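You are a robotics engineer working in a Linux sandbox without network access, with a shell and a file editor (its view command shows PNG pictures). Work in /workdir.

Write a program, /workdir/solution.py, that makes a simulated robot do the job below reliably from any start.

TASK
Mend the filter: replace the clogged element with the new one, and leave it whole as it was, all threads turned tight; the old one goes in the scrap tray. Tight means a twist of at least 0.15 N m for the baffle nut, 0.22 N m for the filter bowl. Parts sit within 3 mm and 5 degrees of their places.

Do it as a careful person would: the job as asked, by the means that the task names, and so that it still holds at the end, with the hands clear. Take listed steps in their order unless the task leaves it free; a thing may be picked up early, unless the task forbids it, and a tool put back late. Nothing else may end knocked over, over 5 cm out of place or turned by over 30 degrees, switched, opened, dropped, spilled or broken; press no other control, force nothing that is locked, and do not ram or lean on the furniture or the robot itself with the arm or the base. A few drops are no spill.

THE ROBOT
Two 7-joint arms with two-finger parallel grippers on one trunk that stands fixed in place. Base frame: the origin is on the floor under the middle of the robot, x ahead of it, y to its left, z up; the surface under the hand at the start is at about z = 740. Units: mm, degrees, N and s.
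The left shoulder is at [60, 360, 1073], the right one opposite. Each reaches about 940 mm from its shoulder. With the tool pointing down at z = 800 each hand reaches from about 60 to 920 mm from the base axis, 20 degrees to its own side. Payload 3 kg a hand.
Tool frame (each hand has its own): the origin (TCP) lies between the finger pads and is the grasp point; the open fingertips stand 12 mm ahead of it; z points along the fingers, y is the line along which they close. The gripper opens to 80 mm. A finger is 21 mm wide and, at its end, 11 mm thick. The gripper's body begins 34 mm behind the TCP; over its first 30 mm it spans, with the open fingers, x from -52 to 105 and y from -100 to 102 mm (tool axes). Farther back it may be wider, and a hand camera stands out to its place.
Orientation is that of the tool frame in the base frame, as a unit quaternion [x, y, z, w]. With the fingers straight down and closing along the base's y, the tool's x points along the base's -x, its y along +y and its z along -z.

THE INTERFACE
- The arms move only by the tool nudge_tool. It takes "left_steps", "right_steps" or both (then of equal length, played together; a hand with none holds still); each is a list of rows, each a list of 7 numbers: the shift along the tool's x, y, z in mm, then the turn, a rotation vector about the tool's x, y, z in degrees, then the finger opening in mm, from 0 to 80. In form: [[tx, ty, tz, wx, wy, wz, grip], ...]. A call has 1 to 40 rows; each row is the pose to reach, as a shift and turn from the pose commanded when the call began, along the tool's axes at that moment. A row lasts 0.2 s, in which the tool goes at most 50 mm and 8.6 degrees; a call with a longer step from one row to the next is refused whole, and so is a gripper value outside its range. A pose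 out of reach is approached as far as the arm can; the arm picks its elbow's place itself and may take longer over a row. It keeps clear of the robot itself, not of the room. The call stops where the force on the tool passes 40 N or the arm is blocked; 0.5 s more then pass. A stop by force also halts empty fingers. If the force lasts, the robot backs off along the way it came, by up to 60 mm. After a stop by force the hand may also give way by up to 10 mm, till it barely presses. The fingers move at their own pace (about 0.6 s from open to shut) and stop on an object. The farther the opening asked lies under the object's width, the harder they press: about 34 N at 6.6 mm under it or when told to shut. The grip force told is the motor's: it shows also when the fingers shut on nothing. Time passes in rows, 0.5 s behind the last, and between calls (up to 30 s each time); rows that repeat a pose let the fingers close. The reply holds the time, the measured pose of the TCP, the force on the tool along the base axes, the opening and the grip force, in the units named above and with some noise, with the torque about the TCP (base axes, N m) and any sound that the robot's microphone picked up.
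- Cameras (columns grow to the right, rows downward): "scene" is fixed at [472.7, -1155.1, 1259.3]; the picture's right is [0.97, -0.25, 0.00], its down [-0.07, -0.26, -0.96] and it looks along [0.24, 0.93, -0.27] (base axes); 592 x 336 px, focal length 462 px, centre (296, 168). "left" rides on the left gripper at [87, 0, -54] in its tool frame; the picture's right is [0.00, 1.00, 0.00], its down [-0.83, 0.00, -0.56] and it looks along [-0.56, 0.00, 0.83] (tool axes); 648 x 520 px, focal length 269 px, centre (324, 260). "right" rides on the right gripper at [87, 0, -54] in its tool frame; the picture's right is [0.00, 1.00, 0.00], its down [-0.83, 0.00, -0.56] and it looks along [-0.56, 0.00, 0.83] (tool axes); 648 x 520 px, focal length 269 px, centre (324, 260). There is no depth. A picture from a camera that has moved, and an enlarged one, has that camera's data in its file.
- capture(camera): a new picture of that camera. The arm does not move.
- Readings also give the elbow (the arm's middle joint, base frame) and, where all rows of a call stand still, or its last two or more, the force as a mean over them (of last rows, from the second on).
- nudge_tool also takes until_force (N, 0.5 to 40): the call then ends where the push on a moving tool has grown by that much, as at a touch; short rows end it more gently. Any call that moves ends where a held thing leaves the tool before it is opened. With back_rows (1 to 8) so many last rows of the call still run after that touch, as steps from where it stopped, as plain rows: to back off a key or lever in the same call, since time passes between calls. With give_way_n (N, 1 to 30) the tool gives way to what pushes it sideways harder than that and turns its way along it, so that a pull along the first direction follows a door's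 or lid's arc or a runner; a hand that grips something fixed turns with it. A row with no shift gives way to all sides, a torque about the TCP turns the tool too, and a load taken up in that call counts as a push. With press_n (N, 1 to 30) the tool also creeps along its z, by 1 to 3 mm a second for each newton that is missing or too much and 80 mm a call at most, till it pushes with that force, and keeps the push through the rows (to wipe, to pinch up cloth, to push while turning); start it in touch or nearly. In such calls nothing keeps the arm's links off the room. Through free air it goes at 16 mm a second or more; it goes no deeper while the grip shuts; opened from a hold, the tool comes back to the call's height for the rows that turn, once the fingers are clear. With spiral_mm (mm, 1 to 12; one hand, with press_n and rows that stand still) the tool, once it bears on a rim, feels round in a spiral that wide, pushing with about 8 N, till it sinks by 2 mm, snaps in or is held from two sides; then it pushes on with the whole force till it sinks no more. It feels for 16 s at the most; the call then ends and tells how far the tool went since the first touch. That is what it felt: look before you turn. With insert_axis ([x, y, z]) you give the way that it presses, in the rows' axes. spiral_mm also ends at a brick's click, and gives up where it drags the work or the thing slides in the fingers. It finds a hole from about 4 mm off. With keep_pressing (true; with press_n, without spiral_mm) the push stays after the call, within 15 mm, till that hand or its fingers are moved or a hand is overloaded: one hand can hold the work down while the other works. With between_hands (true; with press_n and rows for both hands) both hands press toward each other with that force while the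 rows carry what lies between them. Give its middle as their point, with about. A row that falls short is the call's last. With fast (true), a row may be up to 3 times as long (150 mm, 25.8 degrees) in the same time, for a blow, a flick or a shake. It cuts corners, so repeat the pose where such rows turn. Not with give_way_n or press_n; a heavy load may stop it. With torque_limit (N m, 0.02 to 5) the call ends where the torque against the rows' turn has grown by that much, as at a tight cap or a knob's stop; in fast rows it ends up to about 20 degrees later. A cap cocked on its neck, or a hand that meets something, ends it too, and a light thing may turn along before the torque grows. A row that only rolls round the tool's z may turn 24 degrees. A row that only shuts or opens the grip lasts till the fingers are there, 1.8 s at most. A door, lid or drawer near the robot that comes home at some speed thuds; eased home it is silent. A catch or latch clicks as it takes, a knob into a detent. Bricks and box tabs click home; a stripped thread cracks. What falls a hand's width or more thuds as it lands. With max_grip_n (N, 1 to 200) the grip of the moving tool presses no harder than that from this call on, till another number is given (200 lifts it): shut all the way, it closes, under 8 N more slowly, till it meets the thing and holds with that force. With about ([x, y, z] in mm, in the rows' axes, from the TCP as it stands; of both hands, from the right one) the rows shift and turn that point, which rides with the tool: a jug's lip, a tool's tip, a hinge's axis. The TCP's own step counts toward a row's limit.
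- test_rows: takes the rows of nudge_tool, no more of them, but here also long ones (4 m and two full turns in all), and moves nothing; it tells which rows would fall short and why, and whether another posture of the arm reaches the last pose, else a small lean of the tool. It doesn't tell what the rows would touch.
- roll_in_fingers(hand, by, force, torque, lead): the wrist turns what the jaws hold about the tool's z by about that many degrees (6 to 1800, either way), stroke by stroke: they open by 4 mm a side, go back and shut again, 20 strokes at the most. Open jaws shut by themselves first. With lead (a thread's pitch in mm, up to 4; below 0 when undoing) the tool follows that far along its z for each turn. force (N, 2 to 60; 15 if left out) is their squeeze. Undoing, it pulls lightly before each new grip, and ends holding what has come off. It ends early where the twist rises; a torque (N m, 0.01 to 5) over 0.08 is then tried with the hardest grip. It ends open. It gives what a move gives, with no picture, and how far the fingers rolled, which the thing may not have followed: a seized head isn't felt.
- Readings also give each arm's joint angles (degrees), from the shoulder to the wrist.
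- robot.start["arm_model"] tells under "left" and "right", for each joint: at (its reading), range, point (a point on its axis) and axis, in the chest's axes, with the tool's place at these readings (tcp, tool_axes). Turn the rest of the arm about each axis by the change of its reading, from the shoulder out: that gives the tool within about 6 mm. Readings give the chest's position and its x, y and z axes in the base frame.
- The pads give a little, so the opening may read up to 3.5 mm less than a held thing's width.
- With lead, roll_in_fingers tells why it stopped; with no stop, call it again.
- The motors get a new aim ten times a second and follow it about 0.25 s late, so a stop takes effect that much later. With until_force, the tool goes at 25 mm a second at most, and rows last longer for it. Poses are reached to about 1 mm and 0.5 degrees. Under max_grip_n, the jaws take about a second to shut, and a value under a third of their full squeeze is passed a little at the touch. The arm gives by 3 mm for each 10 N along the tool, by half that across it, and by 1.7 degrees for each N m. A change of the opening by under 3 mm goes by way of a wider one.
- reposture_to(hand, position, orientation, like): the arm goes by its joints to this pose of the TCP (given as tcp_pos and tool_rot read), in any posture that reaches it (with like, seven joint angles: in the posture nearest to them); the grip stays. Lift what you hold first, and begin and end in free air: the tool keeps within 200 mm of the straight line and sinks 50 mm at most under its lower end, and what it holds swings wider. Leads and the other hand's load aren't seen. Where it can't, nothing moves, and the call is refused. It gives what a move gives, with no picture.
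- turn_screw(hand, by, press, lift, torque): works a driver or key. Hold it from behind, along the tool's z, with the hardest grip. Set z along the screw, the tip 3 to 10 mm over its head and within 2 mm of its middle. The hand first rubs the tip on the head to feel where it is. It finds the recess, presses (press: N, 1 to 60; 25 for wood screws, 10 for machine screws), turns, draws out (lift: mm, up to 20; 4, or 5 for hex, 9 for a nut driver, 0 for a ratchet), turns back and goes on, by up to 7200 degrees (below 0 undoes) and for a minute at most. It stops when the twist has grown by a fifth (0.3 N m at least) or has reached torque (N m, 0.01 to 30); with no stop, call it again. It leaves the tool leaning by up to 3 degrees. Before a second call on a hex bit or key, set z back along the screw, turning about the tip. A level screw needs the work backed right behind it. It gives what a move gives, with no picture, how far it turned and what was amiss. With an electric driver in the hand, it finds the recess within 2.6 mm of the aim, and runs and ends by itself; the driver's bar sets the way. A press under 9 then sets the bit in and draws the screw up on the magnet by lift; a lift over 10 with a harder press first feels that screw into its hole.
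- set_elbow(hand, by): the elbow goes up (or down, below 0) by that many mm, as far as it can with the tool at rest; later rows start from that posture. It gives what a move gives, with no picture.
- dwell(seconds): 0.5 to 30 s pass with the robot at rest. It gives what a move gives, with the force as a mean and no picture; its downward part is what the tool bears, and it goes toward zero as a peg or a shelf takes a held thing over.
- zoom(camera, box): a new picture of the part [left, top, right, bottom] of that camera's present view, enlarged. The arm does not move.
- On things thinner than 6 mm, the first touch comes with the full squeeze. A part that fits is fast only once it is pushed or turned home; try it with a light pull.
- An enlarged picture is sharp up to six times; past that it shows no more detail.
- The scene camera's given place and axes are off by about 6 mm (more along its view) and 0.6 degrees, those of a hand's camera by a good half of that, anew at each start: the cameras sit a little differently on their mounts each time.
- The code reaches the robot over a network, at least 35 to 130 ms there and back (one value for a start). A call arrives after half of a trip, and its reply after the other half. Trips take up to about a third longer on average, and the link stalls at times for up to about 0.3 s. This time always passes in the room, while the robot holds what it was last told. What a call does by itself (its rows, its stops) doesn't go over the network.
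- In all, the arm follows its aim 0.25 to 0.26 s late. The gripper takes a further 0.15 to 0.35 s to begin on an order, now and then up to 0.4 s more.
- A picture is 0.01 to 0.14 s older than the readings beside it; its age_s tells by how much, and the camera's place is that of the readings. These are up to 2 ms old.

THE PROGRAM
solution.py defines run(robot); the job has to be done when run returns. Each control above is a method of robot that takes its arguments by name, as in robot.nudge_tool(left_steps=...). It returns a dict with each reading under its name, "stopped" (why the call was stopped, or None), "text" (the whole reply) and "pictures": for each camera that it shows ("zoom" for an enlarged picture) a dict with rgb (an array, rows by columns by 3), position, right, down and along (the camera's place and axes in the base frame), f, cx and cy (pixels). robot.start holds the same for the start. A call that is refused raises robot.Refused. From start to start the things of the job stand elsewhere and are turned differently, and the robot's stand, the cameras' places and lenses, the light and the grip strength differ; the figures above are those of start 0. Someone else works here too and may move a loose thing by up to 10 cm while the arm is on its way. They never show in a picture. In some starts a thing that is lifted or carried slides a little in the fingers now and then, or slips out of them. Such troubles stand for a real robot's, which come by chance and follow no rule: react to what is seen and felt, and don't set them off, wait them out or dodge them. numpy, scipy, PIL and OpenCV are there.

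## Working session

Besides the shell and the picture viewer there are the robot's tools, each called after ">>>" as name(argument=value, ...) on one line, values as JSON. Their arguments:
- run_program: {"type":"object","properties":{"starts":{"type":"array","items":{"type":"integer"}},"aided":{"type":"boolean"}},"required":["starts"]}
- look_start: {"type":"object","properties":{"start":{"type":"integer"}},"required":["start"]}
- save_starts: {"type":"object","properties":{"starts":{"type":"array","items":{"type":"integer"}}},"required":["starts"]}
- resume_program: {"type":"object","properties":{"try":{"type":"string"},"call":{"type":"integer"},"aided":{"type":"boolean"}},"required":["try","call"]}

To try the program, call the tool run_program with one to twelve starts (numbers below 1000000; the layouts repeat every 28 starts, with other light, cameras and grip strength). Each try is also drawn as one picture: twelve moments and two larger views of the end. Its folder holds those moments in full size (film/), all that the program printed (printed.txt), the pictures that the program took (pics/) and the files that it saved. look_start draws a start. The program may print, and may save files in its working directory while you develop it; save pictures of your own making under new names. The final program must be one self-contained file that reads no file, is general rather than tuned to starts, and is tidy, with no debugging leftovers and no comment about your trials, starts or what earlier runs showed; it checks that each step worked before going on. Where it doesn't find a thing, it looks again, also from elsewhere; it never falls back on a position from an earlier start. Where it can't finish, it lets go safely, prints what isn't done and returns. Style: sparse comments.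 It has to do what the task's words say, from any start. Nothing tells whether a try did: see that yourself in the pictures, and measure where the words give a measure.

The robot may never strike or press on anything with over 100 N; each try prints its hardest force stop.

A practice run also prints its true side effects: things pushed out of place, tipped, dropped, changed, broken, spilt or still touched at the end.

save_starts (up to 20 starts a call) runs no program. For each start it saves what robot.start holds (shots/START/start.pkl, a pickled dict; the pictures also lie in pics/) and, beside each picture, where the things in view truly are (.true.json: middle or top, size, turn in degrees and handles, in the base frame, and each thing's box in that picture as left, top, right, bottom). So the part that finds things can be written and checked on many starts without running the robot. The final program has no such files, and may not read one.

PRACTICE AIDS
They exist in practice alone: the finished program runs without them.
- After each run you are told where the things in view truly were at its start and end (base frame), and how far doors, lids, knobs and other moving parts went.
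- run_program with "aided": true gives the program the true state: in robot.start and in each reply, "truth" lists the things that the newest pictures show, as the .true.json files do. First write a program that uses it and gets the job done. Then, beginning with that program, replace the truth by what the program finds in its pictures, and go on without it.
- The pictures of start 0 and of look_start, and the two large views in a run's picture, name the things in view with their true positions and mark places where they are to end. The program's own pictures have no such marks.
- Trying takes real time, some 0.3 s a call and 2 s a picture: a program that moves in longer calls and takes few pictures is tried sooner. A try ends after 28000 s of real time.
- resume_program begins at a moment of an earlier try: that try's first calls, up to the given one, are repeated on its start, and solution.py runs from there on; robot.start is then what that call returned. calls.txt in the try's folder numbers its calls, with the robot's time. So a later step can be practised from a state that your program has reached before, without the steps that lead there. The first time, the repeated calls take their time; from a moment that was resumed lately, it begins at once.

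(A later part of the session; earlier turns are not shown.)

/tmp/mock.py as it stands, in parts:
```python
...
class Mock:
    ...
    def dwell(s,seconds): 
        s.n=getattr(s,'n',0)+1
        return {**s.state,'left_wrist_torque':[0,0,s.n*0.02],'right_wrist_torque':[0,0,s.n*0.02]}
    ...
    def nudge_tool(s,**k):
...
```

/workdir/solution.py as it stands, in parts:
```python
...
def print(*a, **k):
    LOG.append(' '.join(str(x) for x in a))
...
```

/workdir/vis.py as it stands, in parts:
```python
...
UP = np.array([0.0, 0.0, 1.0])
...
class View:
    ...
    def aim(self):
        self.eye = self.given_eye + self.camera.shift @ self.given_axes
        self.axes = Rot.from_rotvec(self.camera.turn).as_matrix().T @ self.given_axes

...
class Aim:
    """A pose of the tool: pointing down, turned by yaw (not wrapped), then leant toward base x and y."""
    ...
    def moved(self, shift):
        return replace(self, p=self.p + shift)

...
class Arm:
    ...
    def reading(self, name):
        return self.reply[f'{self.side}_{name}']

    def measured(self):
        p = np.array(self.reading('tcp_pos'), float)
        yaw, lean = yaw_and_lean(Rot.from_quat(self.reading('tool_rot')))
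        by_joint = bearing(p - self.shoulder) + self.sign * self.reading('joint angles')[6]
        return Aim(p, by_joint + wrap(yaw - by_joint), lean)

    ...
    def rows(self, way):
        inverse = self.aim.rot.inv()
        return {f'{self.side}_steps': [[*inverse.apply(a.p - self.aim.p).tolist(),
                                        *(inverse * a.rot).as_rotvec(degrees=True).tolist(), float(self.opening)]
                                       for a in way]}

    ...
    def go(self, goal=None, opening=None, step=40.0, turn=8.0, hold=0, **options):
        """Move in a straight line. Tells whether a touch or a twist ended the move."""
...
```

```bash
cd /workdir; for s in 5 6 8 11 12 14 15 17 21 22 23 24; do echo "== $s"; grep -E "Trouble|Stopped|tightened|Error|END|INJ" runs/018_start$s/log.txt | cut -c1-200; done
```

```text
== 5
The baffle nut is tightened to 0.26 N m.
The filter bowl is tightened to 0.37 N m.
END t 1002.5 cpu 42.955356852
== 6
Trouble on the way to take off the filter bowl: the filter bowl did not come off its thread (it turns too hard, or the strokes slip, at about 1.10 N m).
Trouble on the way to take off the filter bowl: the filter bowl did not come off its thread (it turns too hard, or the strokes slip, at about 1.22 N m).
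Trouble on the way to take off the filter bowl: the filter bowl did not come off its thread (it turns too hard, or the strokes slip, at about 1.25 N m).
Trouble on the way to take off the filter bowl: the filter bowl did not come off its thread (it turns too hard, or the strokes slip, at about 1.24 N m).
Trouble on the way to take off the filter bowl: the filter bowl did not come off its thread (the grip shut on nothing).
Trouble on the way to take off the filter bowl: the filter bowl did not come off its thread (it turns too hard, or the strokes slip, at about 1.18 N m).
Trouble on the way to take off the filter bowl: the filter bowl did not come off its thread (it turns too hard, or the strokes slip, at about 1.23 N m).
The baffle nut is tightened to 0.25 N m.
The filter bowl is tightened to 0.35 N m.
Trouble on the way to fit the bowl guard: the bowl guard is not where it was.
END t 1908.4 cpu 189.523502606
== 8
Trouble on the way to fit the new element: the new element is not where it was.
Trouble on the way to fit the baffle nut: the baffle nut did not run home: 0 degrees (the grip shut on nothing).
The baffle nut is tightened to 0.25 N m.
The filter bowl is tightened to 0.34 N m.
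END t 1503.6 cpu 114.214038612
== 11
Trouble on the way to take off the bowl guard: the bowl guard slipped from the fingers.
Trouble on the way to fit the new element: the new element slipped from the fingers.
Trouble on the way to fit the new element: something is in the way.
Trouble on the way to fit the new element: something is in the way.
Trouble on the way to fit the new element: something is in the way.
Trouble on the way to fit the new element: something is in the way.
Trouble on the way to fit the new element: something is in the way.
Trouble on the way to fit the new element: something is in the way.
Trouble on the way to fit the new element: something is in the way.
Stopped: 8 tries to fit the new element failed. Not done: fit the new element; fit the baffle nut; fit the filter bowl; fit the bowl guard; see that the clogged element is still in the tray.
END t 794.2 cpu 75.267289927
== 12
Trouble on the way to fit the new element: the new element is not where it was.
Trouble on the way to fit the new element: the new element slipped from the fingers.
The baffle nut is tightened to 0.19 N m.
The filter bowl is tightened to 0.47 N m.
END t 1158.3 cpu 58.515109302
== 14
Trouble on the way to fit the new element: the new element is not where it was.
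The baffle nut is tightened to 0.30 N m.
Trouble on the way to fit the filter bowl: the filter bowl is not where it was.
The filter bowl is tightened to 0.53 N m.
END t 1150.1 cpu 67.834834324
== 15
The baffle nut is tightened to 0.20 N m.
The filter bowl is tightened to 0.39 N m.
END t 1102.7 cpu 42.337717578
== 17
Trouble on the way to put the clogged element in the scrap tray: no grip on the clogged element suits its place.
Trouble on the way to put the clogged element in the scrap tray: no grip on the clogged element suits its place.
Trouble on the way to put the clogged element in the scrap tray: no grip on the clogged element suits its place.
Trouble on the way to put the clogged element in the scrap tray: no grip on the clogged element suits its place.
Trouble on the way to put the clogged element in the scrap tray: no grip on the clogged element suits its place.
Trouble on the way to put the clogged element in the scrap tray: no grip on the clogged element suits its place.
Trouble on the way to put the clogged element in the scrap tray: no grip on the clogged element suits its place.
Trouble on the way to put the clogged element in the scrap tray: no grip on the clogged element suits its place.
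Stopped: 8 tries to put the clogged element in the scrap tray failed. Not done: put the clogged element in the scrap tray; fit the new element; fit the baffle nut; fit the filter bowl; fit the bowl gu
END t 1166.8 cpu 73.476782063
== 21
The baffle nut is tightened to 0.22 N m.
The filter bowl is tightened to 0.35 N m.
END t 1127.9 cpu 40.283282814
== 22
Trouble on the way to take off the filter bowl: the filter bowl did not come off its thread (it turns too hard, or the strokes slip, at about 1.09 N m).
Trouble on the way to take off the filter bowl: the filter bowl did not come off its thread (it turns too hard, or the strokes slip, at about 1.23 N m).
Trouble on the way to take off the filter bowl: the filter bowl did not come off its thread (it turns too hard, or the strokes slip, at about 1.15 N m).
Trouble on the way to take off the filter bowl: the filter bowl did not come off its thread (it turns too hard, or the strokes slip, at about 1.16 N m).
Trouble on the way to take off the filter bowl: the filter bowl did not come off its thread (the grip shut on nothing).
The baffle nut is tightened to 0.25 N m.
The filter bowl is tightened to 0.39 N m.
END t 1807.8 cpu 148.099764789
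== 23
Trouble on the way to fit the baffle nut: the baffle nut is not where it was.
Trouble on the way to fit the baffle nut: something is in the way.
Trouble on the way to fit the baffle nut: something is in the way.
Trouble on the way to fit the baffle nut: something is in the way.
Trouble on the way to fit the baffle nut: the baffle nut did not run home: 1529 degrees (the arm has no room for the strokes).
Trouble on the way to fit the baffle nut: the left arm did not arrive (out of reach).
The baffle nut is tightened to 0.28 N m.
The filter bowl is tightened to 0.40 N m.
END t 1612.4 cpu 85.897468083
== 24
The baffle nut is tightened to 0.25 N m.
The filter bowl is tightened to 0.35 N m.
END t 1092.2 cpu 41.671873501
```

```bash
cd /workdir && cut -c1-220 runs/018_start6/log.txt | head -60; echo; cut -c1-220 runs/018_start6/log.txt | tail -22
```

```text
  t79 examine new element [665.4 -64.8 757.7] t1 s0.89 -> [666.3 -64.3 758. ] t0 s0.87 T[666, -64, 758] t0 y-132
t79 filter [729.9 -90.5] T[730, -90, 834] t0 y-90 win -0.0 tray [829.  99.] T[830, 100, 755] t0 y-90
Done: find the filter and the new element.
  t79 #44 plan bowl guard right [729.9 -90.5 868. ] yaw 165 [0. 0.] -> [ 698. -254.  778.] spot
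  t87 confirm bowl guard [729.9 -90.5 834. ] -> [730.9 -89.5 834. ] t0 s0.64 T[730, -90, 834] t0 y-90 turn -1
   t96 r [731.1, -88.1, 883.2] w54.9  ['heard: pop']
  t96 deliver [ 697.7 -253.9  812.4] yaw 166 [-0.  0.]
   t109 r [698.8, -255.3, 811.7] w54.9 row 38: touch 
  t113 confirm bowl guard [ 698.8 -255.3  778. ] -> [ 700.8 -255.   778. ] t0 s0.49 T[698, -254, 778] t0 y-89 turn -1
Done: take off the bowl guard.
  t113 #62 plan filter bowl right [729.9 -90.5 867. ] yaw 165 [0. 0.] -> [660.  72. 791.] spot
  t118 confirm filter bowl [729.9 -90.5 847. ] -> [731.  -89.5 847. ] t0 s0.96 T[730, -90, 847] t0 y-90 
   t190 r [729.4, -90.1, 872.5] w69.9  ['fingers rolled: -790.0']
   t260 r [730.9, -91.2, 874.0] w69.8  ['fingers rolled: -421.0']
   t274 r [729.7, -90.7, 875.0] w69.2 it turns too hard, or the strokes slip, at about 1.10 N m ['fingers rolled: -7.0']
Trouble on the way to take off the filter bowl: the filter bowl did not come off its thread (it turns too hard, or the strokes slip, at about 1.10 N m).
  t290 examine filter bowl [729.9 -90.5 847. ] t0 s0.00 -> [729.3 -90.5 851. ] t0 s0.88 T[730, -90, 854] t0 y-20
  t290 LOCATED filter bowl [729.3 -90.5 851. ] t0 s0.88 axis [  0.   0. 100.] T[730, -90, 854] t0 y-20
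  t290 #88 plan filter bowl right [729.3 -90.5 871. ] yaw 165 [0. 0.] -> [660.  72. 791.] spot
  t311 confirm filter bowl [729.3 -90.5 851. ] -> [729.7 -90.4 851. ] t0 s0.90 T[730, -90, 854] t0 y-20 
   t330 r [730.3, -90.0, 870.8] w71.4 it turns too hard, or the strokes slip, at about 1.22 N m ['fingers rolled: -16.0']
Trouble on the way to take off the filter bowl: the filter bowl did not come off its thread (it turns too hard, or the strokes slip, at about 1.22 N m).
  t347 examine filter bowl [729.3 -90.5 851. ] t0 s0.88 -> [729.7 -90.  851.7] t0 s0.89 T[730, -90, 853] t0 y-22
  t347 LOCATED filter bowl [729.7 -90.  851.7] t0 s0.89 axis [  0.   0. 100.] T[730, -90, 853] t0 y-22
  t347 #108 plan filter bowl right [729.7 -90.  871.7] yaw 165 [0. 0.] -> [660.  72. 791.] spot
  t372 confirm filter bowl [729.7 -90.  851.7] -> [730.2 -91.1 851.7] t0 s0.89 T[730, -90, 853] t0 y-22 
   t391 r [730.1, -89.7, 871.1] w70.3 it turns too hard, or the strokes slip, at about 1.25 N m ['fingers rolled: -16.0']
Trouble on the way to take off the filter bowl: the filter bowl did not come off its thread (it turns too hard, or the strokes slip, at about 1.25 N m).
  t408 examine filter bowl [729.7 -90.  851.7] t0 s0.89 -> [729.  -90.5 852.4] t0 s0.90 T[730, -90, 853] t0 y-23
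  t408 LOCATED filter bowl [729.  -90.5 852.4] t0 s0.90 axis [  0.   0. 100.] T[730, -90, 853] t0 y-23
  t408 #128 plan filter bowl right [729.  -90.5 872.4] yaw 165 [0. 0.] -> [660.  72. 791.] spot
  t430 confirm filter bowl [729.  -90.5 852.4] -> [729.9 -90.  852.4] t0 s0.88 T[730, -90, 853] t0 y-23 
   t449 r [729.3, -89.9, 873.0] w70.6 it turns too hard, or the strokes slip, at about 1.24 N m ['fingers rolled: -16.0']
Trouble on the way to take off the filter bowl: the filter bowl did not come off its thread (it turns too hard, or the strokes slip, at about 1.24 N m).
  t466 examine filter bowl [729.  -90.5 852.4] t0 s0.90 -> [729.8 -90.1 852.4] t0 s0.93 T[730, -90, 853] t0 y-22
  t466 LOCATED filter bowl [729.8 -90.1 852.4] t0 s0.93 axis [  0.   0. 100.] T[730, -90, 853] t0 y-22
  t466 #148 plan filter bowl right [729.8 -90.1 872.4] yaw 165 [0. 0.] -> [660.  72. 791.] spot
  t485 confirm filter bowl [729.8 -90.1 852.4] -> [729.5 -90.5 852.4] t0 s0.92 T[730, -90, 853] t0 y-22 
   t565 r [728.4, -89.9, 883.2] w70.4  ['fingers rolled: -791.0']
   t639 r [731.6, -89.2, 885.3] w69.5  ['fingers rolled: -301.0']
   t714 r [729.6, -89.3, 901.3] w10.5 the grip shut on nothing ['fingers rolled: -681.0']
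Trouble on the way to take off the filter bowl: the filter bowl did not come off its thread (the grip shut on nothing).
  t729 examine filter bowl [729.8 -90.1 852.4] t0 s0.93 -> [729.5 -89.9 851.4] t0 s0.80 T[730, -90, 853] t0 y-25
  t729 LOCATED filter bowl [729.5 -89.9 851.4] t0 s0.80 axis [  0.   0. 100.] T[730, -90, 853] t0 y-25
  t729 #172 plan filter bowl right [729.5 -89.9 871.4] yaw 165 [0. 0.] -> [660.  72. 791.] spot
  t751 confirm filter bowl [729.5 -89.9 851.4] -> [728.8 -90.6 851.4] t0 s0.90 T[730, -90, 853] t0 y-25 
   t792 r [730.5, -91.7, 871.2] w69.5 it turns too hard, or the strokes slip, at about 1.18 N m ['fingers rolled: -105.0']
Trouble on the way to take off the filter bowl: the filter bowl did not come off its thread (it turns too hard, or the strokes slip, at about 1.18 N m).
  t808 examine filter bowl [729.5 -89.9 851.4] t0 s0.80 -> [729.1 -90.  851.2] t0 s0.87 T[730, -90, 853] t0 y-22
  t808 LOCATED filter bowl [729.1 -90.  851.2] t0 s0.87 axis [  0.   0. 100.] T[730, -90, 853] t0 y-22
  t808 #193 plan filter bowl right [729.1 -90.  871.2] yaw 165 [0. 0.] -> [660.  72. 791.] spot
  t830 confirm filter bowl [729.1 -90.  851.2] -> [728.9 -89.1 851.2] t0 s0.83 T[730, -90, 853] t0 y-22 
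   t850 r [729.4, -89.6, 871.8] w70.3 it turns too hard, or the strokes slip, at about 1.23 N m ['fingers rolled: -16.0']
Trouble on the way to take off the filter bowl: the filter bowl did not come off its thread (it turns too hard, or the strokes slip, at about 1.23 N m).
  t866 examine filter bowl [729.1 -90.  851.2] t0 s0.87 -> [729.6 -89.4 851.4] t0 s0.90 T[730, -90, 853] t0 y-20
  t866 LOCATED filter bowl [729.6 -89.4 851.4] t0 s0.90 axis [  0.   0. 100.] T[730, -90, 853] t0 y-20
  t866 #213 plan filter bowl right [729.6 -89.4 871.4] yaw 165 [0. 0.] -> [660.  72. 791.] spot
  t887 confirm filter bowl [729.6 -89.4 851.4] -> [729.3 -90.3 851.4] t0 s0.90 T[730, -90, 853] t0 y-20 
   t967 r [731.6, -88.8, 882.5] w70.6  ['fingers rolled: -791.0']
   t1032 r [729.9, -89.5, 884.3] w69.4  ['fingers rolled: -299.0']

The filter bowl is tightened to 0.35 N m.
  twists [1, 36, 35]
  t1831 confirm filter bowl [729.9 -90.5 847. ] -> [730.5 -89.5 847. ] t0 s0.97 T[730, -90, 848] t0 y-146 
Done: fit the filter bowl.
  t1831 #509 plan bowl guard right [ 700.8 -255.   812. ] yaw 105 [0. 0.] -> [729.9 -90.5 834. ] goal
  t1836 confirm bowl guard [ 700.8 -255.   778. ] -> [ 709.7 -252.3  778. ] t0 s-0.20 T[648, -303, 778] t0 y-95 
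Trouble on the way to fit the bowl guard: the bowl guard is not where it was.
  t1850 examine bowl guard [ 700.8 -255.   778. ] t0 s0.00 -> [ 646.  -307.1  778. ] t0 s0.68 T[646, -305, 778] t0 y-95
  t1850 LOCATED bowl guard [ 646.  -307.1  778. ] t0 s0.68 axis [  0.   0. 100.] T[646, -305, 778] t0 y-95
  t1850 #525 plan bowl guard right [ 646.  -307.1  812. ] yaw 150 [0. 0.] -> [729.9 -90.5 834. ] goal
  t1855 confirm bowl guard [ 646.  -307.1  778. ] -> [ 646.7 -306.2  778. ] t0 s0.80 T[646, -305, 778] t0 y-95 turn -5
  t1863 deliver [730.9 -91.  868.8] yaw 155 [ 0.2 -0.1]
   t1874 r [731.6, -91.7, 888.3] w56.3 row 29: touch 
  t1874 down? False bowl guard [730.6 -91.3 853.6] seen [730.2 -92.2 852.5] t0 s0.76 T[729, -91, 854] t2 y-90
   t1878 r [732.6, -90.6, 867.3] w56.3 row 4: it sank and bears again, or is held from two sides ['went: [1.3, 0.1, -0.8]', 'heard: snap']
  t1882 confirm bowl guard [729.9 -90.5 834. ] -> [729.7 -89.6 834. ] t0 s0.65 T[730, -90, 834] t0 y-90 turn -1
Done: fit the bowl guard.
  t1898 examine clogged element [832.2  97.7 762. ] t0 s0.00 -> [831.8  98.2 758. ] t0 s0.90 T[831, 100, 762] t0 y-89
  t1898 LOCATED clogged element [831.8  98.2 758. ] t0 s0.90 axis [  0.   0. 100.] T[831, 100, 762] t0 y-89
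  t1904 tray [830.  99.] [130. 104.] T[830, 100, 755] t0 y-90
Done: see that the clogged element is still in the tray.
END t 1908.4 cpu 189.523502606
```

```bash
cd /workdir && sed -n 60,68p runs/018_start6/log.txt | cut -c1-200; for s in 5 6 8 11 12 14 15 17 21 22 23 24; do echo "== $s"; grep -E "plan filter bowl|plan baffle nut" runs/018_start$s/log.txt | head -2 | cut -c1-100;  awk '/Done: take off the bowl guard/{f=1} /Done: take off the baffle nut/{f=0} f' runs/018_start$s/log.txt | grep "rolled" | head -8| cut -c1-170; done
```

```text
   t1032 r [729.9, -89.5, 884.3] w69.4  ['fingers rolled: -299.0']
   t1043 r [730.2, -89.3, 889.4] w46.7 it has come off its thread and is still held ['fingers rolled: -240.0']
  t1046 deliver [659.9  72.  810.9] yaw 180 [-0.  0.]
   t1056 r [660.3, 71.7, 821.8] w46.7 row 29: touch 
  t1060 confirm filter bowl [660.6  71.9 791. ] -> [659.9  72.4 791. ] t0 s0.94 T[659, 72, 791] t0 y-150 
Done: take off the filter bowl.
  t1060 #236 plan baffle nut right [729.9 -90.5 860. ] yaw 165 [0. 0.] -> [ 590.  -176.   749.5] spot
  t1064 confirm baffle nut [729.9 -90.5 851.5] -> [731.6 -91.4 851.5] t0 s0.87 T[730, -90, 852] t0 y-90 
   t1145 r [730.5, -89.8, 865.0] w32.6  ['fingers rolled: -970.0']
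== 5
  t115 #62 plan filter bowl right [730.1 -90.6 867. ] yaw 150 [0. 0.] -> [602.  16. 791.] spot
  t252 #85 plan baffle nut right [730.1 -90.6 860. ] yaw 165 [0. 0.] -> [ 590.  -170.   749.5] spot
   t201 r [731.2, -89.7, 871.4] w71.2  ['fingers rolled: -801.0']
   t235 r [728.6, -90.0, 877.8] w47.0 it has come off its thread and is still held ['fingers rolled: -360.0']
   t338 r [729.4, -88.8, 861.8] w32.8  ['fingers rolled: -970.0']
   t413 r [730.9, -89.1, 865.4] w31.7  ['fingers rolled: -900.0']
   t445 r [729.9, -91.1, 869.9] w19.8 it has come off its thread and is still held ['fingers rolled: -360.0']
== 6
  t113 #62 plan filter bowl right [729.9 -90.5 867. ] yaw 165 [0. 0.] -> [660.  72. 791.] spot
  t290 #88 plan filter bowl right [729.3 -90.5 871. ] yaw 165 [0. 0.] -> [660.  72. 791.] spot
   t190 r [729.4, -90.1, 872.5] w69.9  ['fingers rolled: -790.0']
   t260 r [730.9, -91.2, 874.0] w69.8  ['fingers rolled: -421.0']
   t274 r [729.7, -90.7, 875.0] w69.2 it turns too hard, or the strokes slip, at about 1.10 N m ['fingers rolled: -7.0']
   t330 r [730.3, -90.0, 870.8] w71.4 it turns too hard, or the strokes slip, at about 1.22 N m ['fingers rolled: -16.0']
   t391 r [730.1, -89.7, 871.1] w70.3 it turns too hard, or the strokes slip, at about 1.25 N m ['fingers rolled: -16.0']
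   t449 r [729.3, -89.9, 873.0] w70.6 it turns too hard, or the strokes slip, at about 1.24 N m ['fingers rolled: -16.0']
   t565 r [728.4, -89.9, 883.2] w70.4  ['fingers rolled: -791.0']
   t639 r [731.6, -89.2, 885.3] w69.5  ['fingers rolled: -301.0']
== 8
  t113 #63 plan filter bowl right [729.5 -40.5 867. ] yaw 150 [0. 0.] -> [ 590. -132.  791.] spot
  t249 #86 plan baffle nut right [729.5 -40.5 860. ] yaw 165 [0. 0.] -> [ 594.  -270.   749.5] spot
   t198 r [730.9, -40.8, 869.7] w71.0  ['fingers rolled: -810.0']
   t232 r [731.1, -39.2, 876.5] w47.0 it has come off its thread and is still held ['fingers rolled: -350.0']
   t335 r [730.0, -39.4, 863.1] w32.7  ['fingers rolled: -970.0']
   t410 r [730.8, -40.2, 865.5] w32.0  ['fingers rolled: -900.0']
   t441 r [728.6, -40.7, 870.8] w19.9 it has come off its thread and is still held ['fingers rolled: -360.0']
== 11
  t146 #84 plan filter bowl right [730.2  10.  867. ] yaw 165 [0. 0.] -> [600. 114. 791.] spot
  t275 #107 plan baffle nut right [730.2  10.  860. ] yaw 165 [0. 0.] -> [592.  -84.  749.5] spot
   t224 r [730.3, 9.8, 871.4] w69.7  ['fingers rolled: -790.0']
   t259 r [730.6, 9.2, 878.3] w45.6 it has come off its thread and is still held ['fingers rolled: -360.0']
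   t348 r [730.7, 10.0, 863.7] w32.9  ['fingers rolled: -790.0']
   t424 r [730.0, 9.4, 864.3] w32.0  ['fingers rolled: -900.0']
   t472 r [731.1, 9.3, 871.1] w19.7 it has come off its thread and is still held ['fingers rolled: -540.0']
== 12
  t116 #63 plan filter bowl right [729.    9.9 867. ] yaw 165 [0. 0.] -> [594. -88. 791.] spot
  t262 #85 plan baffle nut right [729.    9.9 860. ] yaw 165 [0. 0.] -> [ 604.  -220.   749.5] spot
   t197 r [729.5, 10.5, 873.9] w69.5  ['fingers rolled: -791.0']
   t245 r [730.4, 9.2, 882.2] w45.7 it has come off its thread and is still held ['fingers rolled: -540.0']
   t346 r [729.8, 9.4, 862.8] w32.8  ['fingers rolled: -970.0']
   t420 r [731.3, 9.2, 865.8] w31.8  ['fingers rolled: -900.0']
   t452 r [729.0, 10.4, 872.2] w19.9 it has come off its thread and is still held ['fingers rolled: -360.0']
== 14
  t114 #62 plan filter bowl right [730.3  10.7 867. ] yaw 165 [0. 0.] -> [ 680. -148.  791.] spot
  t268 #85 plan baffle nut right [730.3  10.7 860. ] yaw 165 [0. 0.] -> [590.  -50.  749.5] spot
   t199 r [730.1, 9.8, 871.5] w69.6  ['fingers rolled: -791.0']
   t251 r [729.2, 11.3, 879.8] w45.4 it has come off its thread and is still held ['fingers rolled: -540.0']
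   t341 r [729.5, 10.3, 863.7] w32.7  ['fingers rolled: -790.0']
   t404 r [727.5, 8.3, 866.1] w31.9  ['fingers rolled: -720.0']
   t465 r [730.1, 10.3, 870.7] w19.6 it has come off its thread and is still held ['fingers rolled: -720.0']
== 15
  t112 #63 plan filter bowl right [729.7   9.5 867. ] yaw 165 [0. 0.] -> [590. -82. 791.] spot
  t271 #86 plan baffle nut right [729.7   9.5 860. ] yaw 165 [0. 0.] -> [ 620.  -218.   749.5] spot
   t196 r [729.5, 8.9, 872.5] w69.7  ['fingers rolled: -791.0']
   t254 r [728.6, 10.0, 879.9] w46.8 it has come off its thread and is still held ['fingers rolled: -541.0']
   t357 r [730.8, 10.7, 865.0] w32.8  ['fingers rolled: -970.0']
   t431 r [730.8, 9.8, 868.3] w31.5  ['fingers rolled: -900.0']
   t463 r [729.8, 10.4, 874.1] w19.4 it has come off its thread and is still held ['fingers rolled: -360.0']
== 17
  t116 #63 plan filter bowl right [730.8  10.4 867. ] yaw 150 [0. 0.] -> [ 632. -124.  791.] spot
  t280 #86 plan baffle nut right [730.8  10.4 860. ] yaw 165 [0. 0.] -> [590.  -16.  749.5] spot
   t201 r [729.3, 10.0, 871.5] w71.0  ['fingers rolled: -811.0']
   t262 r [730.4, 8.4, 879.2] w46.5 it has come off its thread and is still held ['fingers rolled: -590.0']
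   t365 r [728.9, 10.2, 861.6] w33.3  ['fingers rolled: -970.0']
   t441 r [728.9, 11.1, 863.6] w31.8  ['fingers rolled: -900.0']
   t473 r [729.5, 11.2, 870.0] w19.6 it has come off its thread and is still held ['fingers rolled: -360.0']
== 21
  t114 #63 plan filter bowl right [730.5  10.2 867. ] yaw 165 [0. 0.] -> [600. 114. 791.] spot
  t274 #86 plan baffle nut right [730.5  10.2 860. ] yaw 165 [0. 0.] -> [590.  -46.  749.5] spot
   t197 r [730.4, 10.7, 872.5] w69.4  ['fingers rolled: -790.0']
   t257 r [730.4, 9.7, 879.1] w47.0 it has come off its thread and is still held ['fingers rolled: -541.0']
   t359 r [730.0, 9.2, 862.6] w32.7  ['fingers rolled: -970.0']
   t435 r [731.0, 10.2, 866.3] w31.6  ['fingers rolled: -900.0']
   t467 r [730.6, 9.3, 872.1] w19.8 it has come off its thread and is still held ['fingers rolled: -360.0']
== 22
  t116 #63 plan filter bowl right [729.  -90.3 867. ] yaw 165 [0. 0.] -> [630.  44. 791.] spot
  t288 #86 plan filter bowl right [730.5 -88.9 873.2] yaw 165 [0. 0.] -> [630.  44. 791.] spot
   t200 r [729.9, -90.8, 874.7] w69.5  ['fingers rolled: -791.0']
   t275 r [731.1, -90.2, 877.7] w69.1 it turns too hard, or the strokes slip, at about 1.09 N m ['fingers rolled: -426.0']
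   t330 r [730.4, -89.8, 873.1] w70.5 it turns too hard, or the strokes slip, at about 1.23 N m ['fingers rolled: -16.0']
   t410 r [729.3, -89.6, 876.0] w70.6 it turns too hard, or the strokes slip, at about 1.15 N m ['fingers rolled: -105.0']
   t491 r [731.6, -90.8, 873.3] w70.5 it turns too hard, or the strokes slip, at about 1.16 N m ['fingers rolled: -105.0']
   t607 r [729.4, -90.5, 885.4] w70.2  ['fingers rolled: -792.0']
   t672 r [729.7, -90.3, 886.3] w68.6  ['fingers rolled: -313.0']
   t744 r [728.1, -90.0, 890.1] w70.8  ['fingers rolled: -574.0']
== 23
  t111 #61 plan filter bowl right [729.8 -89.7 867. ] yaw 165 [0. 0.] -> [630.  44. 791.] spot
  t266 #84 plan baffle nut right [729.8 -89.7 860. ] yaw 165 [0. 0.] -> [ 590.  -120.   749.5] spot
   t198 r [729.4, -91.4, 871.9] w69.3  ['fingers rolled: -791.0']
   t249 r [729.5, -89.7, 879.3] w45.6 it has come off its thread and is still held ['fingers rolled: -540.0']
   t339 r [729.2, -89.5, 861.9] w32.6  ['fingers rolled: -790.0']
   t416 r [730.0, -89.0, 864.1] w31.9  ['fingers rolled: -900.0']
   t463 r [730.1, -90.2, 870.6] w19.8 it has come off its thread and is still held ['fingers rolled: -540.0']
== 24
  t113 #63 plan filter bowl right [729.7  10.1 867. ] yaw 165 [0. 0.] -> [590. -82. 791.] spot
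  t273 #86 plan baffle nut right [729.7  10.1 860. ] yaw 165 [0. 0.] -> [ 618.  -218.   749.5] spot
   t197 r [730.3, 10.0, 869.6] w69.8  ['fingers rolled: -791.0']
   t256 r [729.7, 10.7, 877.2] w46.9 it has come off its thread and is still held ['fingers rolled: -541.0']
   t358 r [729.7, 9.9, 865.8] w32.5  ['fingers rolled: -970.0']
   t432 r [729.2, 8.7, 866.5] w31.6  ['fingers rolled: -900.0']
   t464 r [730.7, 10.5, 873.6] w19.4 it has come off its thread and is still held ['fingers rolled: -360.0']
```

```bash
cd /workdir && grep -n -A22 "def unscrew" src_v1/e_job.py; for d in runs/015_*; do echo $d $(awk '/take off the bowl guard/{f=1} /take off the baffle nut/{f=0} f' $d/printed.txt | grep -o "fingers rolled: [-0-9]*" | sed 's/fingers rolled: //' | tr '\n' ' '); done; grep -n roll runs/018_start6/calls.txt | head -5; sed -n 66,80p runs/018_start6/calls.txt
```

```text
290:    def unscrew(self, arm, part):
291-        grasp, arm.load = arm.grasp, None
292-        for _ in range(6):
293-            reply = arm.roll(by=-1440, force=30, lead=-part.pitch)
294-            if 'come off' in (reply['stopped'] or ''):
295-                arm.load, arm.grasp = part, grasp
296-                arm.go(opening=0, max_grip_n=part.squeeze)
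297-                return
298-            if reply['stopped']:
299-                break
300-            self.centre(arm, arm.aim.p[2])
301-        raise Retry(f'the {part.name} did not come off its thread ({reply["stopped"]})')
302-
303-    def centre(self, arm, height, yaw=None):
304-        arm.go(Aim(np.array([*self.bench.filter, height]), arm.aim.yaw if yaw is None else yaw, np.zeros(2)), step=5, hold=1)
305-
306-    def screw_on(self, arm, part):
307-        turned = 0.0
308-        for _ in range(6):
309-            reply = arm.roll(by=1800, force=15, lead=part.pitch, torque=1.5 * part.tight)
310-            turned += abs(reply['fingers rolled'])
311-            if reply['stopped']:
312-                break
runs/015_start10 -800 -360 -970 -900 -360
runs/015_start13 -791 -360 -801 -900 -540
runs/015_start16 -791 -360 -801 -900 -540
runs/015_start18 -811 -350 -970 -720 -540
runs/015_start19 -960 -170 -790 -900 -540
runs/015_start2 -811 -350 -970 -720 -540
runs/015_start20 -810 -350 -801 -900 -540
runs/015_start26 -791 -541 -970 -900 -360
runs/015_start3 -810 -350 -970 -720 -540
runs/015_start4 -800 -360 -970 -900 -360
runs/015_start7 -810 -350 -970 -900 -360
runs/015_start9 -791 -360 -970 -900 -360
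71:71 190.0 s roll_in_fingers
73:73 259.6 s roll_in_fingers
75:75 273.7 s roll_in_fingers
95:95 330.4 s roll_in_fingers
115:115 391.0 s roll_in_fingers
66 118.2 s capture
67 118.3 s zoom
68 119.6 s nudge_tool
69 122.0 s nudge_tool
70 125.1 s nudge_tool
71 190.0 s roll_in_fingers
72 190.9 s nudge_tool
73 259.6 s roll_in_fingers
74 260.5 s nudge_tool
75 273.7 s roll_in_fingers
76 275.4 s nudge_tool
77 276.2 s nudge_tool
78 281.0 s nudge_tool
79 282.3 s nudge_tool
80 282.4 s capture
```

```bash
cd /workdir && cat > /tmp/exp1.py <<'EOF'

np.set_printoptions(precision=2, suppress=True, linewidth=220)
def run(robot):
    out = open('log.txt', 'w')
    arm = Arm(robot, 'right')
    arm.opening = 69
    def state(tag, n=1):
        R = [robot.dwell(seconds=0.5) for _ in range(n)]
        t = [x for x in robot.capture(camera='right')['truth'] if x['name'] == 'filter bowl']
        arm.reply = R[-1]
        m = arm.measured()
        print(tag, 'cmd', arm.aim.p.round(1), '%.1f meas %.1f' % (arm.aim.yaw, m.yaw), m.lean.round(1), 'bowl', t and (t[0]['centre'], t[0]['yaw'], t[0]['tilt']), 'T', np.mean([r['right_wrist_torque'] for r in R], 0), 'F', np.mean([r['right_wrist_force'] for r in R], 0).round(1), 'p', m.p.round(1), 'w', arm.reading('grip_width'), arm.reading('gripper_force'), file=out)
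    state('begin')
    arm.go(Aim(np.array([729.9, -90.5, 873.0]), arm.aim.yaw, np.zeros(2)), step=5, hold=1)
    state('open')
    arm.go(opening=0, hold=6, max_grip_n=25)
    state('shut')
    for k in range(12):
        a = arm.aim.moved(1.0 * UP)
        r = robot.nudge_tool(**arm.rows([a, a])); arm.aim = a
        state('up%d %s' % (k, r['stopped']))
    out.close()
EOF
cat vis.py /tmp/exp1.py > solution.py; cat runs/018_start6/calls.txt | sed -n 70,76p >/dev/null
```

```text
(no output)
```

>>> resume_program(try="018_start6", call=75, aided=true)

```text
start 6: the program ran to its end; ended at 353 s after 44 calls; force stops 0; side effects: flt bowl is still touched; picture: runs/019_start6/film.png
truly, at the start (base frame, mm): new element middle [666.0, -64.0, 758.0], turned -132.0 degrees; baffle nut middle [730.0, -90.0, 852.0], turned -90.0 degrees; filter bowl middle [730.0, -90.0, 847.0], turned -90.0 degrees; bowl guard middle [730.0, -90.0, 834.0], turned -90.0 degrees; clogged element middle [730.0, -90.0, 824.0], turned -90.0 degrees; flt scrap top [830.0, 100.0, 744.0], turned -90.0 degrees; front cap middle [689.0, -485.0, 766.0], turned -90.0 degrees; black barrel middle [802.0, -473.0, 809.0], turned 0.0 degrees; scrap tray middle [830.0, 100.0, 755.0], turned -90.0 degrees; buffer ring middle [695.0, -555.0, 766.0], turned 0.0 degrees; barrel board middle [740.0, -510.0, 752.0], turned -90.0 degrees; piston rod middle [802.0, -552.0, 843.0], turned 0.0 degrees; spares block middle [820.0, -270.0, 751.0], turned -90.0 degrees
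truly, at the end (base frame, mm): new element middle [666.0, -64.0, 758.0], turned -132.0 degrees; baffle nut middle [730.0, -90.0, 852.0], turned -90.0 degrees; filter bowl middle [730.0, -90.0, 865.0], turned 162.0 degrees; bowl guard middle [698.0, -254.0, 778.0], turned -89.0 degrees; clogged element middle [730.0, -90.0, 824.0], turned -90.0 degrees; flt scrap top [830.0, 100.0, 744.0], turned -90.0 degrees; spares block middle [820.0, -270.0, 751.0], turned -90.0 degrees; scrap tray middle [830.0, 100.0, 755.0], turned -90.0 degrees; leaflet middle [1027.0, -56.0, 873.0], turned -98.0 degrees; black barrel middle [802.0, -473.0, 809.0], turned 0.0 degrees; front cap middle [689.0, -485.0, 766.0], turned -90.0 degrees; barrel board middle [740.0, -510.0, 752.0], turned -90.0 degrees
```

```bash
cd /workdir && cat runs/019_start6/log.txt | cut -c1-230; grep -n "heard\|rolled" runs/019_start6/printed.txt | head
```

```text
begin cmd [729.2 -91.2 886.4] 236.9 meas 236.9 [0.2 0.4] bowl ([730.0, -90.0, 854.0], 162.0, 0) T [-0.02  0.02  0.  ] F [-0.2  0.   0.5] p [729.2 -91.2 886.4] w 68.6 0.0
open cmd [729.9 -90.7 873.3] 236.9 meas 237.0 [-0.1 -0.1] bowl ([730.0, -90.0, 854.0], 162.0, 0) T [ 0.03  0.01 -0.01] F [ 0.2 -0.1  0.3] p [730.  -91.2 873.8] w 68.6 0.0
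shut cmd [729.9 -90.9 873.5] 236.9 meas 237.0 [-0.1 -0.1] bowl ([730.0, -90.0, 854.0], 162.0, 0) T [ 0.01 -0.01  0.03] F [ 0.4 -0.4  1. ] p [729.9 -91.1 873.8] w 45.8 21.7
up0 None cmd [729.9 -90.9 874.5] 236.9 meas 237.0 [-0.1 -0.1] bowl ([730.0, -90.0, 854.0], 162.0, 0) T [-0.02  0.07  0.  ] F [-0.2 -0.7  0.6] p [729.9 -91.1 873.8] w 45.8 22.1
up1 None cmd [729.9 -90.9 875.5] 236.9 meas 237.0 [-0.1 -0.1] bowl ([730.0, -90.0, 854.0], 162.0, 0) T [0.01 0.   0.01] F [ 0.5 -0.3 -2.1] p [729.9 -91.1 873.8] w 45.8 22.0
up2 None cmd [729.9 -90.9 876.5] 236.9 meas 237.0 [-0.1 -0.1] bowl ([730.0, -90.0, 856.0], 162.0, 0) T [0.03 0.   0.  ] F [0.1 0.2 0. ] p [729.7 -90.2 875.5] w 45.8 22.1
up3 None cmd [729.9 -90.9 877.5] 236.9 meas 237.0 [-0.1 -0.1] bowl ([730.0, -90.0, 856.0], 162.0, 0) T [-0.03 -0.01 -0.01] F [ 0.  -0.5 -0.7] p [729.7 -90.2 876.4] w 45.8 22.0
up4 None cmd [729.9 -90.9 878.5] 236.9 meas 237.0 [-0.1 -0.1] bowl ([730.0, -90.0, 858.0], 162.0, 0) T [-0.03  0.02 -0.01] F [-0.1  0.   0.1] p [730.4 -90.3 877.1] w 45.8 22.2
up5 None cmd [729.9 -90.9 879.5] 236.9 meas 237.0 [-0.1 -0.1] bowl ([730.0, -90.0, 859.0], 162.0, 0) T [ 0.   -0.01 -0.01] F [-0.8 -0.2 -1.4] p [729.9 -90.9 877.8] w 45.8 22.4
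up6 None cmd [729.9 -90.9 880.5] 236.9 meas 237.0 [-0.1 -0.1] bowl ([730.0, -90.0, 860.0], 162.0, 0) T [ 0.01 -0.01  0.01] F [-0.3 -0.3 -0.9] p [728.6 -90.2 880.6] w 45.8 22.2
up7 None cmd [729.9 -90.9 881.5] 236.9 meas 237.0 [-0.1 -0.1] bowl ([730.0, -90.0, 861.0], 162.0, 0) T [-0.01 -0.01  0.  ] F [-0.7 -0.4 -0.8] p [730.  -90.8 880.8] w 45.8 21.3
up8 None cmd [729.9 -90.9 882.5] 236.9 meas 237.0 [-0.1 -0.1] bowl ([730.0, -90.0, 862.0], 162.0, 0) T [ 0.02  0.01 -0.03] F [-0.4  0.5 -0.3] p [730.5 -90.2 882.1] w 45.8 21.9
up9 None cmd [729.9 -90.9 883.5] 236.9 meas 237.0 [-0.1 -0.1] bowl ([730.0, -90.0, 863.0], 162.0, 0) T [-0.01 -0.02 -0.02] F [-0.6  0.3 -0.2] p [730.6 -89.9 883.9] w 45.8 22.5
up10 None cmd [729.9 -90.9 884.5] 236.9 meas 237.0 [-0.1 -0.1] bowl ([730.0, -90.0, 864.0], 162.0, 0) T [-0.01 -0.03 -0.02] F [ 0.1  0.2 -1. ] p [729.1 -90.9 884. ] w 45.8 22.0
up11 None cmd [729.9 -90.9 885.5] 236.9 meas 237.0 [-0.1 -0.1] bowl ([730.0, -90.0, 865.0], 162.0, 0) T [-0.02 -0.01 -0.01] F [-0.9 -0.2 -0.5] p [729.  -90.8 884.8] w 45.8 22.2
```

```bash
cd /workdir && awk '/Done: put the clogged/{f=1} f' runs/018_start11/log.txt | cut -c1-200 | head -40; echo ======; awk '/Done: put the clogged/{f=1} /Done: fit the baffle/{f=0} f' runs/018_start8/log.txt | cut -c1-200 | head -50
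```

```text
Done: put the clogged element in the scrap tray.
  t532 #159 plan new element right [833.9 -88.5 767. ] yaw 0 [25.  0.] -> [730.2  10.  824. ] goal
  t537 confirm new element [833.9 -88.5 758. ] -> [833.2 -87.3 758. ] t0 s0.57 T[834, -88, 758] t0 y153 
  t545 deliver [730.3  10.  833.3] yaw 0 [24.9  0.1]
   t549 r [734.6, 5.4, 905.1] w4.5 row 7: the held thing left the tool ['heard: thud']
Trouble on the way to fit the new element: the new element slipped from the fingers.
  t560 examine new element [730.2  10.  824. ] t0 s0.00 -> [719.3  -5.5 792.4] t82 s0.27 T[861, 74, 752] t90 y53
  t581 examine new element [860.2  73.5 752.3] t89 s0.72 -> [861.7  74.7 753.5] t90 s0.92 T[861, 74, 752] t90 y53
  t581 LOCATED new element [861.7  74.7 753.5] t90 s0.92 axis [ 80. -60.   0.] T[861, 74, 752] t90 y53
  t592 #195 plan new element left [854.5  80.1 757.8] yaw -37 [ 19.9 -15.1] -> [696. 216. 758.] spot
  t596 confirm new element [861.7  74.7 753.5] -> [860.6  74.2 753.5] t90 s0.80 T[861, 74, 752] t90 y53 
   t599 l [844.1, 85.7, 778.6] w48.2 row 4: touch 
Trouble on the way to fit the new element: something is in the way.
  t613 examine new element [860.6  74.2 753.5] t90 s0.00 -> [862.8  74.9 753.5] t90 s0.95 T[861, 74, 752] t90 y53
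  t613 LOCATED new element [862.8  74.9 753.5] t90 s0.95 axis [ 81. -59.   0.] T[861, 74, 752] t90 y53
  t613 #213 plan new element left [855.6  80.2 757.8] yaw -36 [ 20.1 -14.8] -> [696. 216. 758.] spot
  t622 confirm new element [862.8  74.9 753.5] -> [860.3  75.  753.5] t90 s0.82 T[861, 74, 752] t90 y53 
   t625 l [843.9, 86.4, 778.0] w48.6 row 4: touch 
Trouble on the way to fit the new element: something is in the way.
  t639 examine new element [860.3  75.  753.5] t90 s0.00 -> [861.2  74.7 753.5] t90 s0.94 T[861, 74, 752] t90 y53
  t639 LOCATED new element [861.2  74.7 753.5] t90 s0.94 axis [ 81. -59.   0.] T[861, 74, 752] t90 y53
  t639 #231 plan new element left [853.9  80.  757.8] yaw -36 [ 20.1 -14.8] -> [696. 216. 758.] spot
  t649 confirm new element [861.2  74.7 753.5] -> [860.7  74.7 753.5] t90 s0.82 T[861, 74, 752] t90 y53 
   t652 l [846.4, 85.4, 777.7] w47.6 row 4: touch 
Trouble on the way to fit the new element: something is in the way.
  t666 examine new element [860.7  74.7 753.5] t90 s0.00 -> [863.5  73.6 753.5] t90 s0.94 T[861, 74, 752] t90 y53
  t666 LOCATED new element [863.5  73.6 753.5] t90 s0.94 axis [-81.  59.   0.] T[861, 74, 752] t90 y53
  t666 #249 plan new element left [856.2  78.9 757.8] yaw -36 [ 20.2 -14.7] -> [696. 216. 758.] spot
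  t674 confirm new element [863.5  73.6 753.5] -> [859.8  73.8 753.5] t90 s0.81 T[861, 74, 752] t90 y53 
   t677 l [846.1, 83.1, 779.0] w47.7 row 4: touch 
Trouble on the way to fit the new element: something is in the way.
  t695 examine new element [859.8  73.8 753.5] t90 s0.94 -> [861.5  74.3 747.6] t90 s0.93 T[861, 74, 752] t90 y53
  t695 LOCATED new element [861.5  74.3 747.6] t90 s0.93 axis [ 80. -61.   0.] T[861, 74, 752] t90 y53
  t706 #271 plan new element left [854.4  79.8 751.9] yaw -37 [ 20.  -15.2] -> [696. 216. 758.] spot
  t710 confirm new element [861.5  74.3 747.6] -> [865.6  68.7 747.6] t90 s0.72 T[861, 74, 752] t90 y53 
   t713 l [847.3, 82.4, 776.9] w47.7 row 3: touch 
Trouble on the way to fit the new element: something is in the way.
  t731 examine new element [865.6  68.7 747.6] t90 s0.00 -> [860.2  72.6 753.5] t90 s0.92 T[861, 74, 752] t90 y53
  t731 LOCATED new element [860.2  72.6 753.5] t90 s0.92 axis [ 80. -60.   0.] T[861, 74, 752] t90 y53
  t742 #293 plan new element left [853.1  78.  757.8] yaw -37 [ 19.9 -15.1] -> [696. 216. 758.] spot
======
Done: put the clogged element in the scrap tray.
  t504 #138 plan new element right [ 726.4 -238.7  767. ] yaw -0 [0. 0.] -> [729.5 -40.5 824. ] goal
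  t507 confirm new element [ 726.4 -238.7  758. ] -> [ 726.4 -240.4  758. ] t0 s0.57 T[727, -239, 758] t0 y-151 
  t516 deliver [729.5 -40.5 832.1] yaw 0 [ 0. -0.]
   t525 r [729.2, -39.3, 832.0] w25.3 row 20: touch 
  t531 confirm new element [729.5 -40.5 824. ] -> [729.6 -40.3 824. ] t0 s0.35 T[730, -40, 824] t0 y-152 
Trouble on the way to fit the new element: the new element is not where it was.
  t542 examine new element [729.5 -40.5 824. ] t0 s0.00 -> [730.4 -40.1 825. ] t0 s0.61 T[730, -40, 824] t0 y-152
  t562 examine new element [760.  -83.4 748.2] t81 s0.33 -> [759.3 -84.5 743.7] t84 s0.29 T[730, -40, 824] t0 y-152
  t626 examine new element [706.  -90.5 748.6] t88 s0.38 -> [699.8 -84.5 743.5] t87 s0.34 T[730, -40, 824] t0 y-152
  t645 examine new element [ 988.3 -167.2  745.9] t85 s0.38 -> [ 981.7 -165.8  748.4] t88 s0.40 T[730, -40, 824] t0 y-152
  t663 examine new element [758.3   2.9 734.1] t75 s0.31 -> [759.1   4.8 742.8] t90 s0.34 T[730, -40, 824] t0 y-152
  t724 examine new element [ 655.6 -524.2  747.5] t83 s0.47 -> [ 658.7 -522.6  750.9] t77 s0.45 T[730, -40, 824] t0 y-152
  t744 examine new element [964.8  81.3 746.9] t82 s0.30 -> [951.9  86.  767.8] t73 s0.34 T[730, -40, 824] t0 y-152
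  t744 LOCATED new element [730.4 -40.1 825. ] t0 s0.61 axis [  0.   0. 100.] T[730, -40, 824] t0 y-152
  t744 #260 plan new element right [730.4 -40.1 834. ] yaw 165 [0. 0.] -> [729.5 -40.5 824. ] goal
  t752 confirm new element [730.4 -40.1 825. ] -> [731.6 -40.4 825. ] t0 s0.59 T[730, -40, 824] t0 y-152 
  t762 deliver [729.3 -40.4 833.3] yaw 165 [ 0. -0.]
   t768 r [731.0, -40.3, 833.4] w26.6 row 20: touch 
  t774 confirm new element [729.5 -40.5 824. ] -> [729.5 -40.  824. ] t0 s0.59 T[730, -40, 824] t0 y-152 
Done: fit the new element.
  t774 #279 plan baffle nut right [ 596.7 -271.9  758. ] yaw 150 [0. 0.] -> [729.5 -40.5 851.5] goal
  t781 confirm baffle nut [ 596.7 -271.9  749.5] -> [ 594.  -270.6  749.5] t0 s1.00 T[595, -271, 749] t0 y-98 
  t789 deliver [729.8 -40.6 860.4] yaw 150 [-0.1  0. ]
   t796 r [729.0, -39.7, 864.5] w20.0 row 10: touch 
   t803 r [729.9, -39.9, 864.0] w20.5 the grip shut on nothing ['fingers rolled: 0.0']
Trouble on the way to fit the baffle nut: the baffle nut did not run home: 0 degrees (the grip shut on nothing).
  t821 examine baffle nut [729.5 -40.5 857.5] t0 s0.00 -> [730.3 -40.7 857.2] t0 s0.97 T[730, -40, 858] t0 y-98
  t821 LOCATED baffle nut [730.3 -40.7 857.2] t0 s0.97 axis [  0.   0. 100.] T[730, -40, 858] t0 y-98
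  t821 #309 plan baffle nut right [730.3 -40.7 865.7] yaw 165 [0. 0.] -> [729.5 -40.5 851.5] goal
  t832 confirm baffle nut [730.3 -40.7 857.2] -> [729.9 -39.1 857.2] t0 s0.98 T[730, -40, 858] t0 y-98 
   t909 r [730.6, -40.8, 870.4] w34.0  ['fingers rolled: -791.0']
   t956 r [729.6, -40.6, 877.3] w21.0 it has come off its thread and is still held ['fingers rolled: -265.0']
  t959 deliver [729.6 -40.1 860.5] yaw 75 [0. 0.]
   t963 r [730.2, -40.2, 877.3] w21.0 row 7: touch 
  t963 down? False baffle nut [730.1 -40.6 868.3] seen [730.4 -40.7 862.1] t0 s0.57 T[730, -39, 863] t1 y-65
   t971 r [728.7, -41.7, 870.1] w19.8 row 4: it sank and bears again, or is held from two sides ['went: [-0.5, -1.9, -0.7]']
   t1038 r [730.1, -39.7, 862.3] w32.0  ['fingers rolled: 1060.0']
   t1101 r [729.7, -40.0, 859.5] w32.0  ['fingers rolled: 900.0']
   t1141 r [729.7, -40.2, 859.0] w31.9 the twist at the wrist rose to the torque asked for ['fingers rolled: 276.0']
The baffle nut is tightened to 0.25 N m.
  twists [0, 0, 12, 8, 7, 1, -7, -3, -16, -11, -24, -3, 5, 10, 11, 20, 22, 26]
  t1290 confirm baffle nut [729.5 -40.5 851.5] -> [729.2 -39.  851.5] t0 s0.97 T[730, -40, 852] t0 y-94 
```

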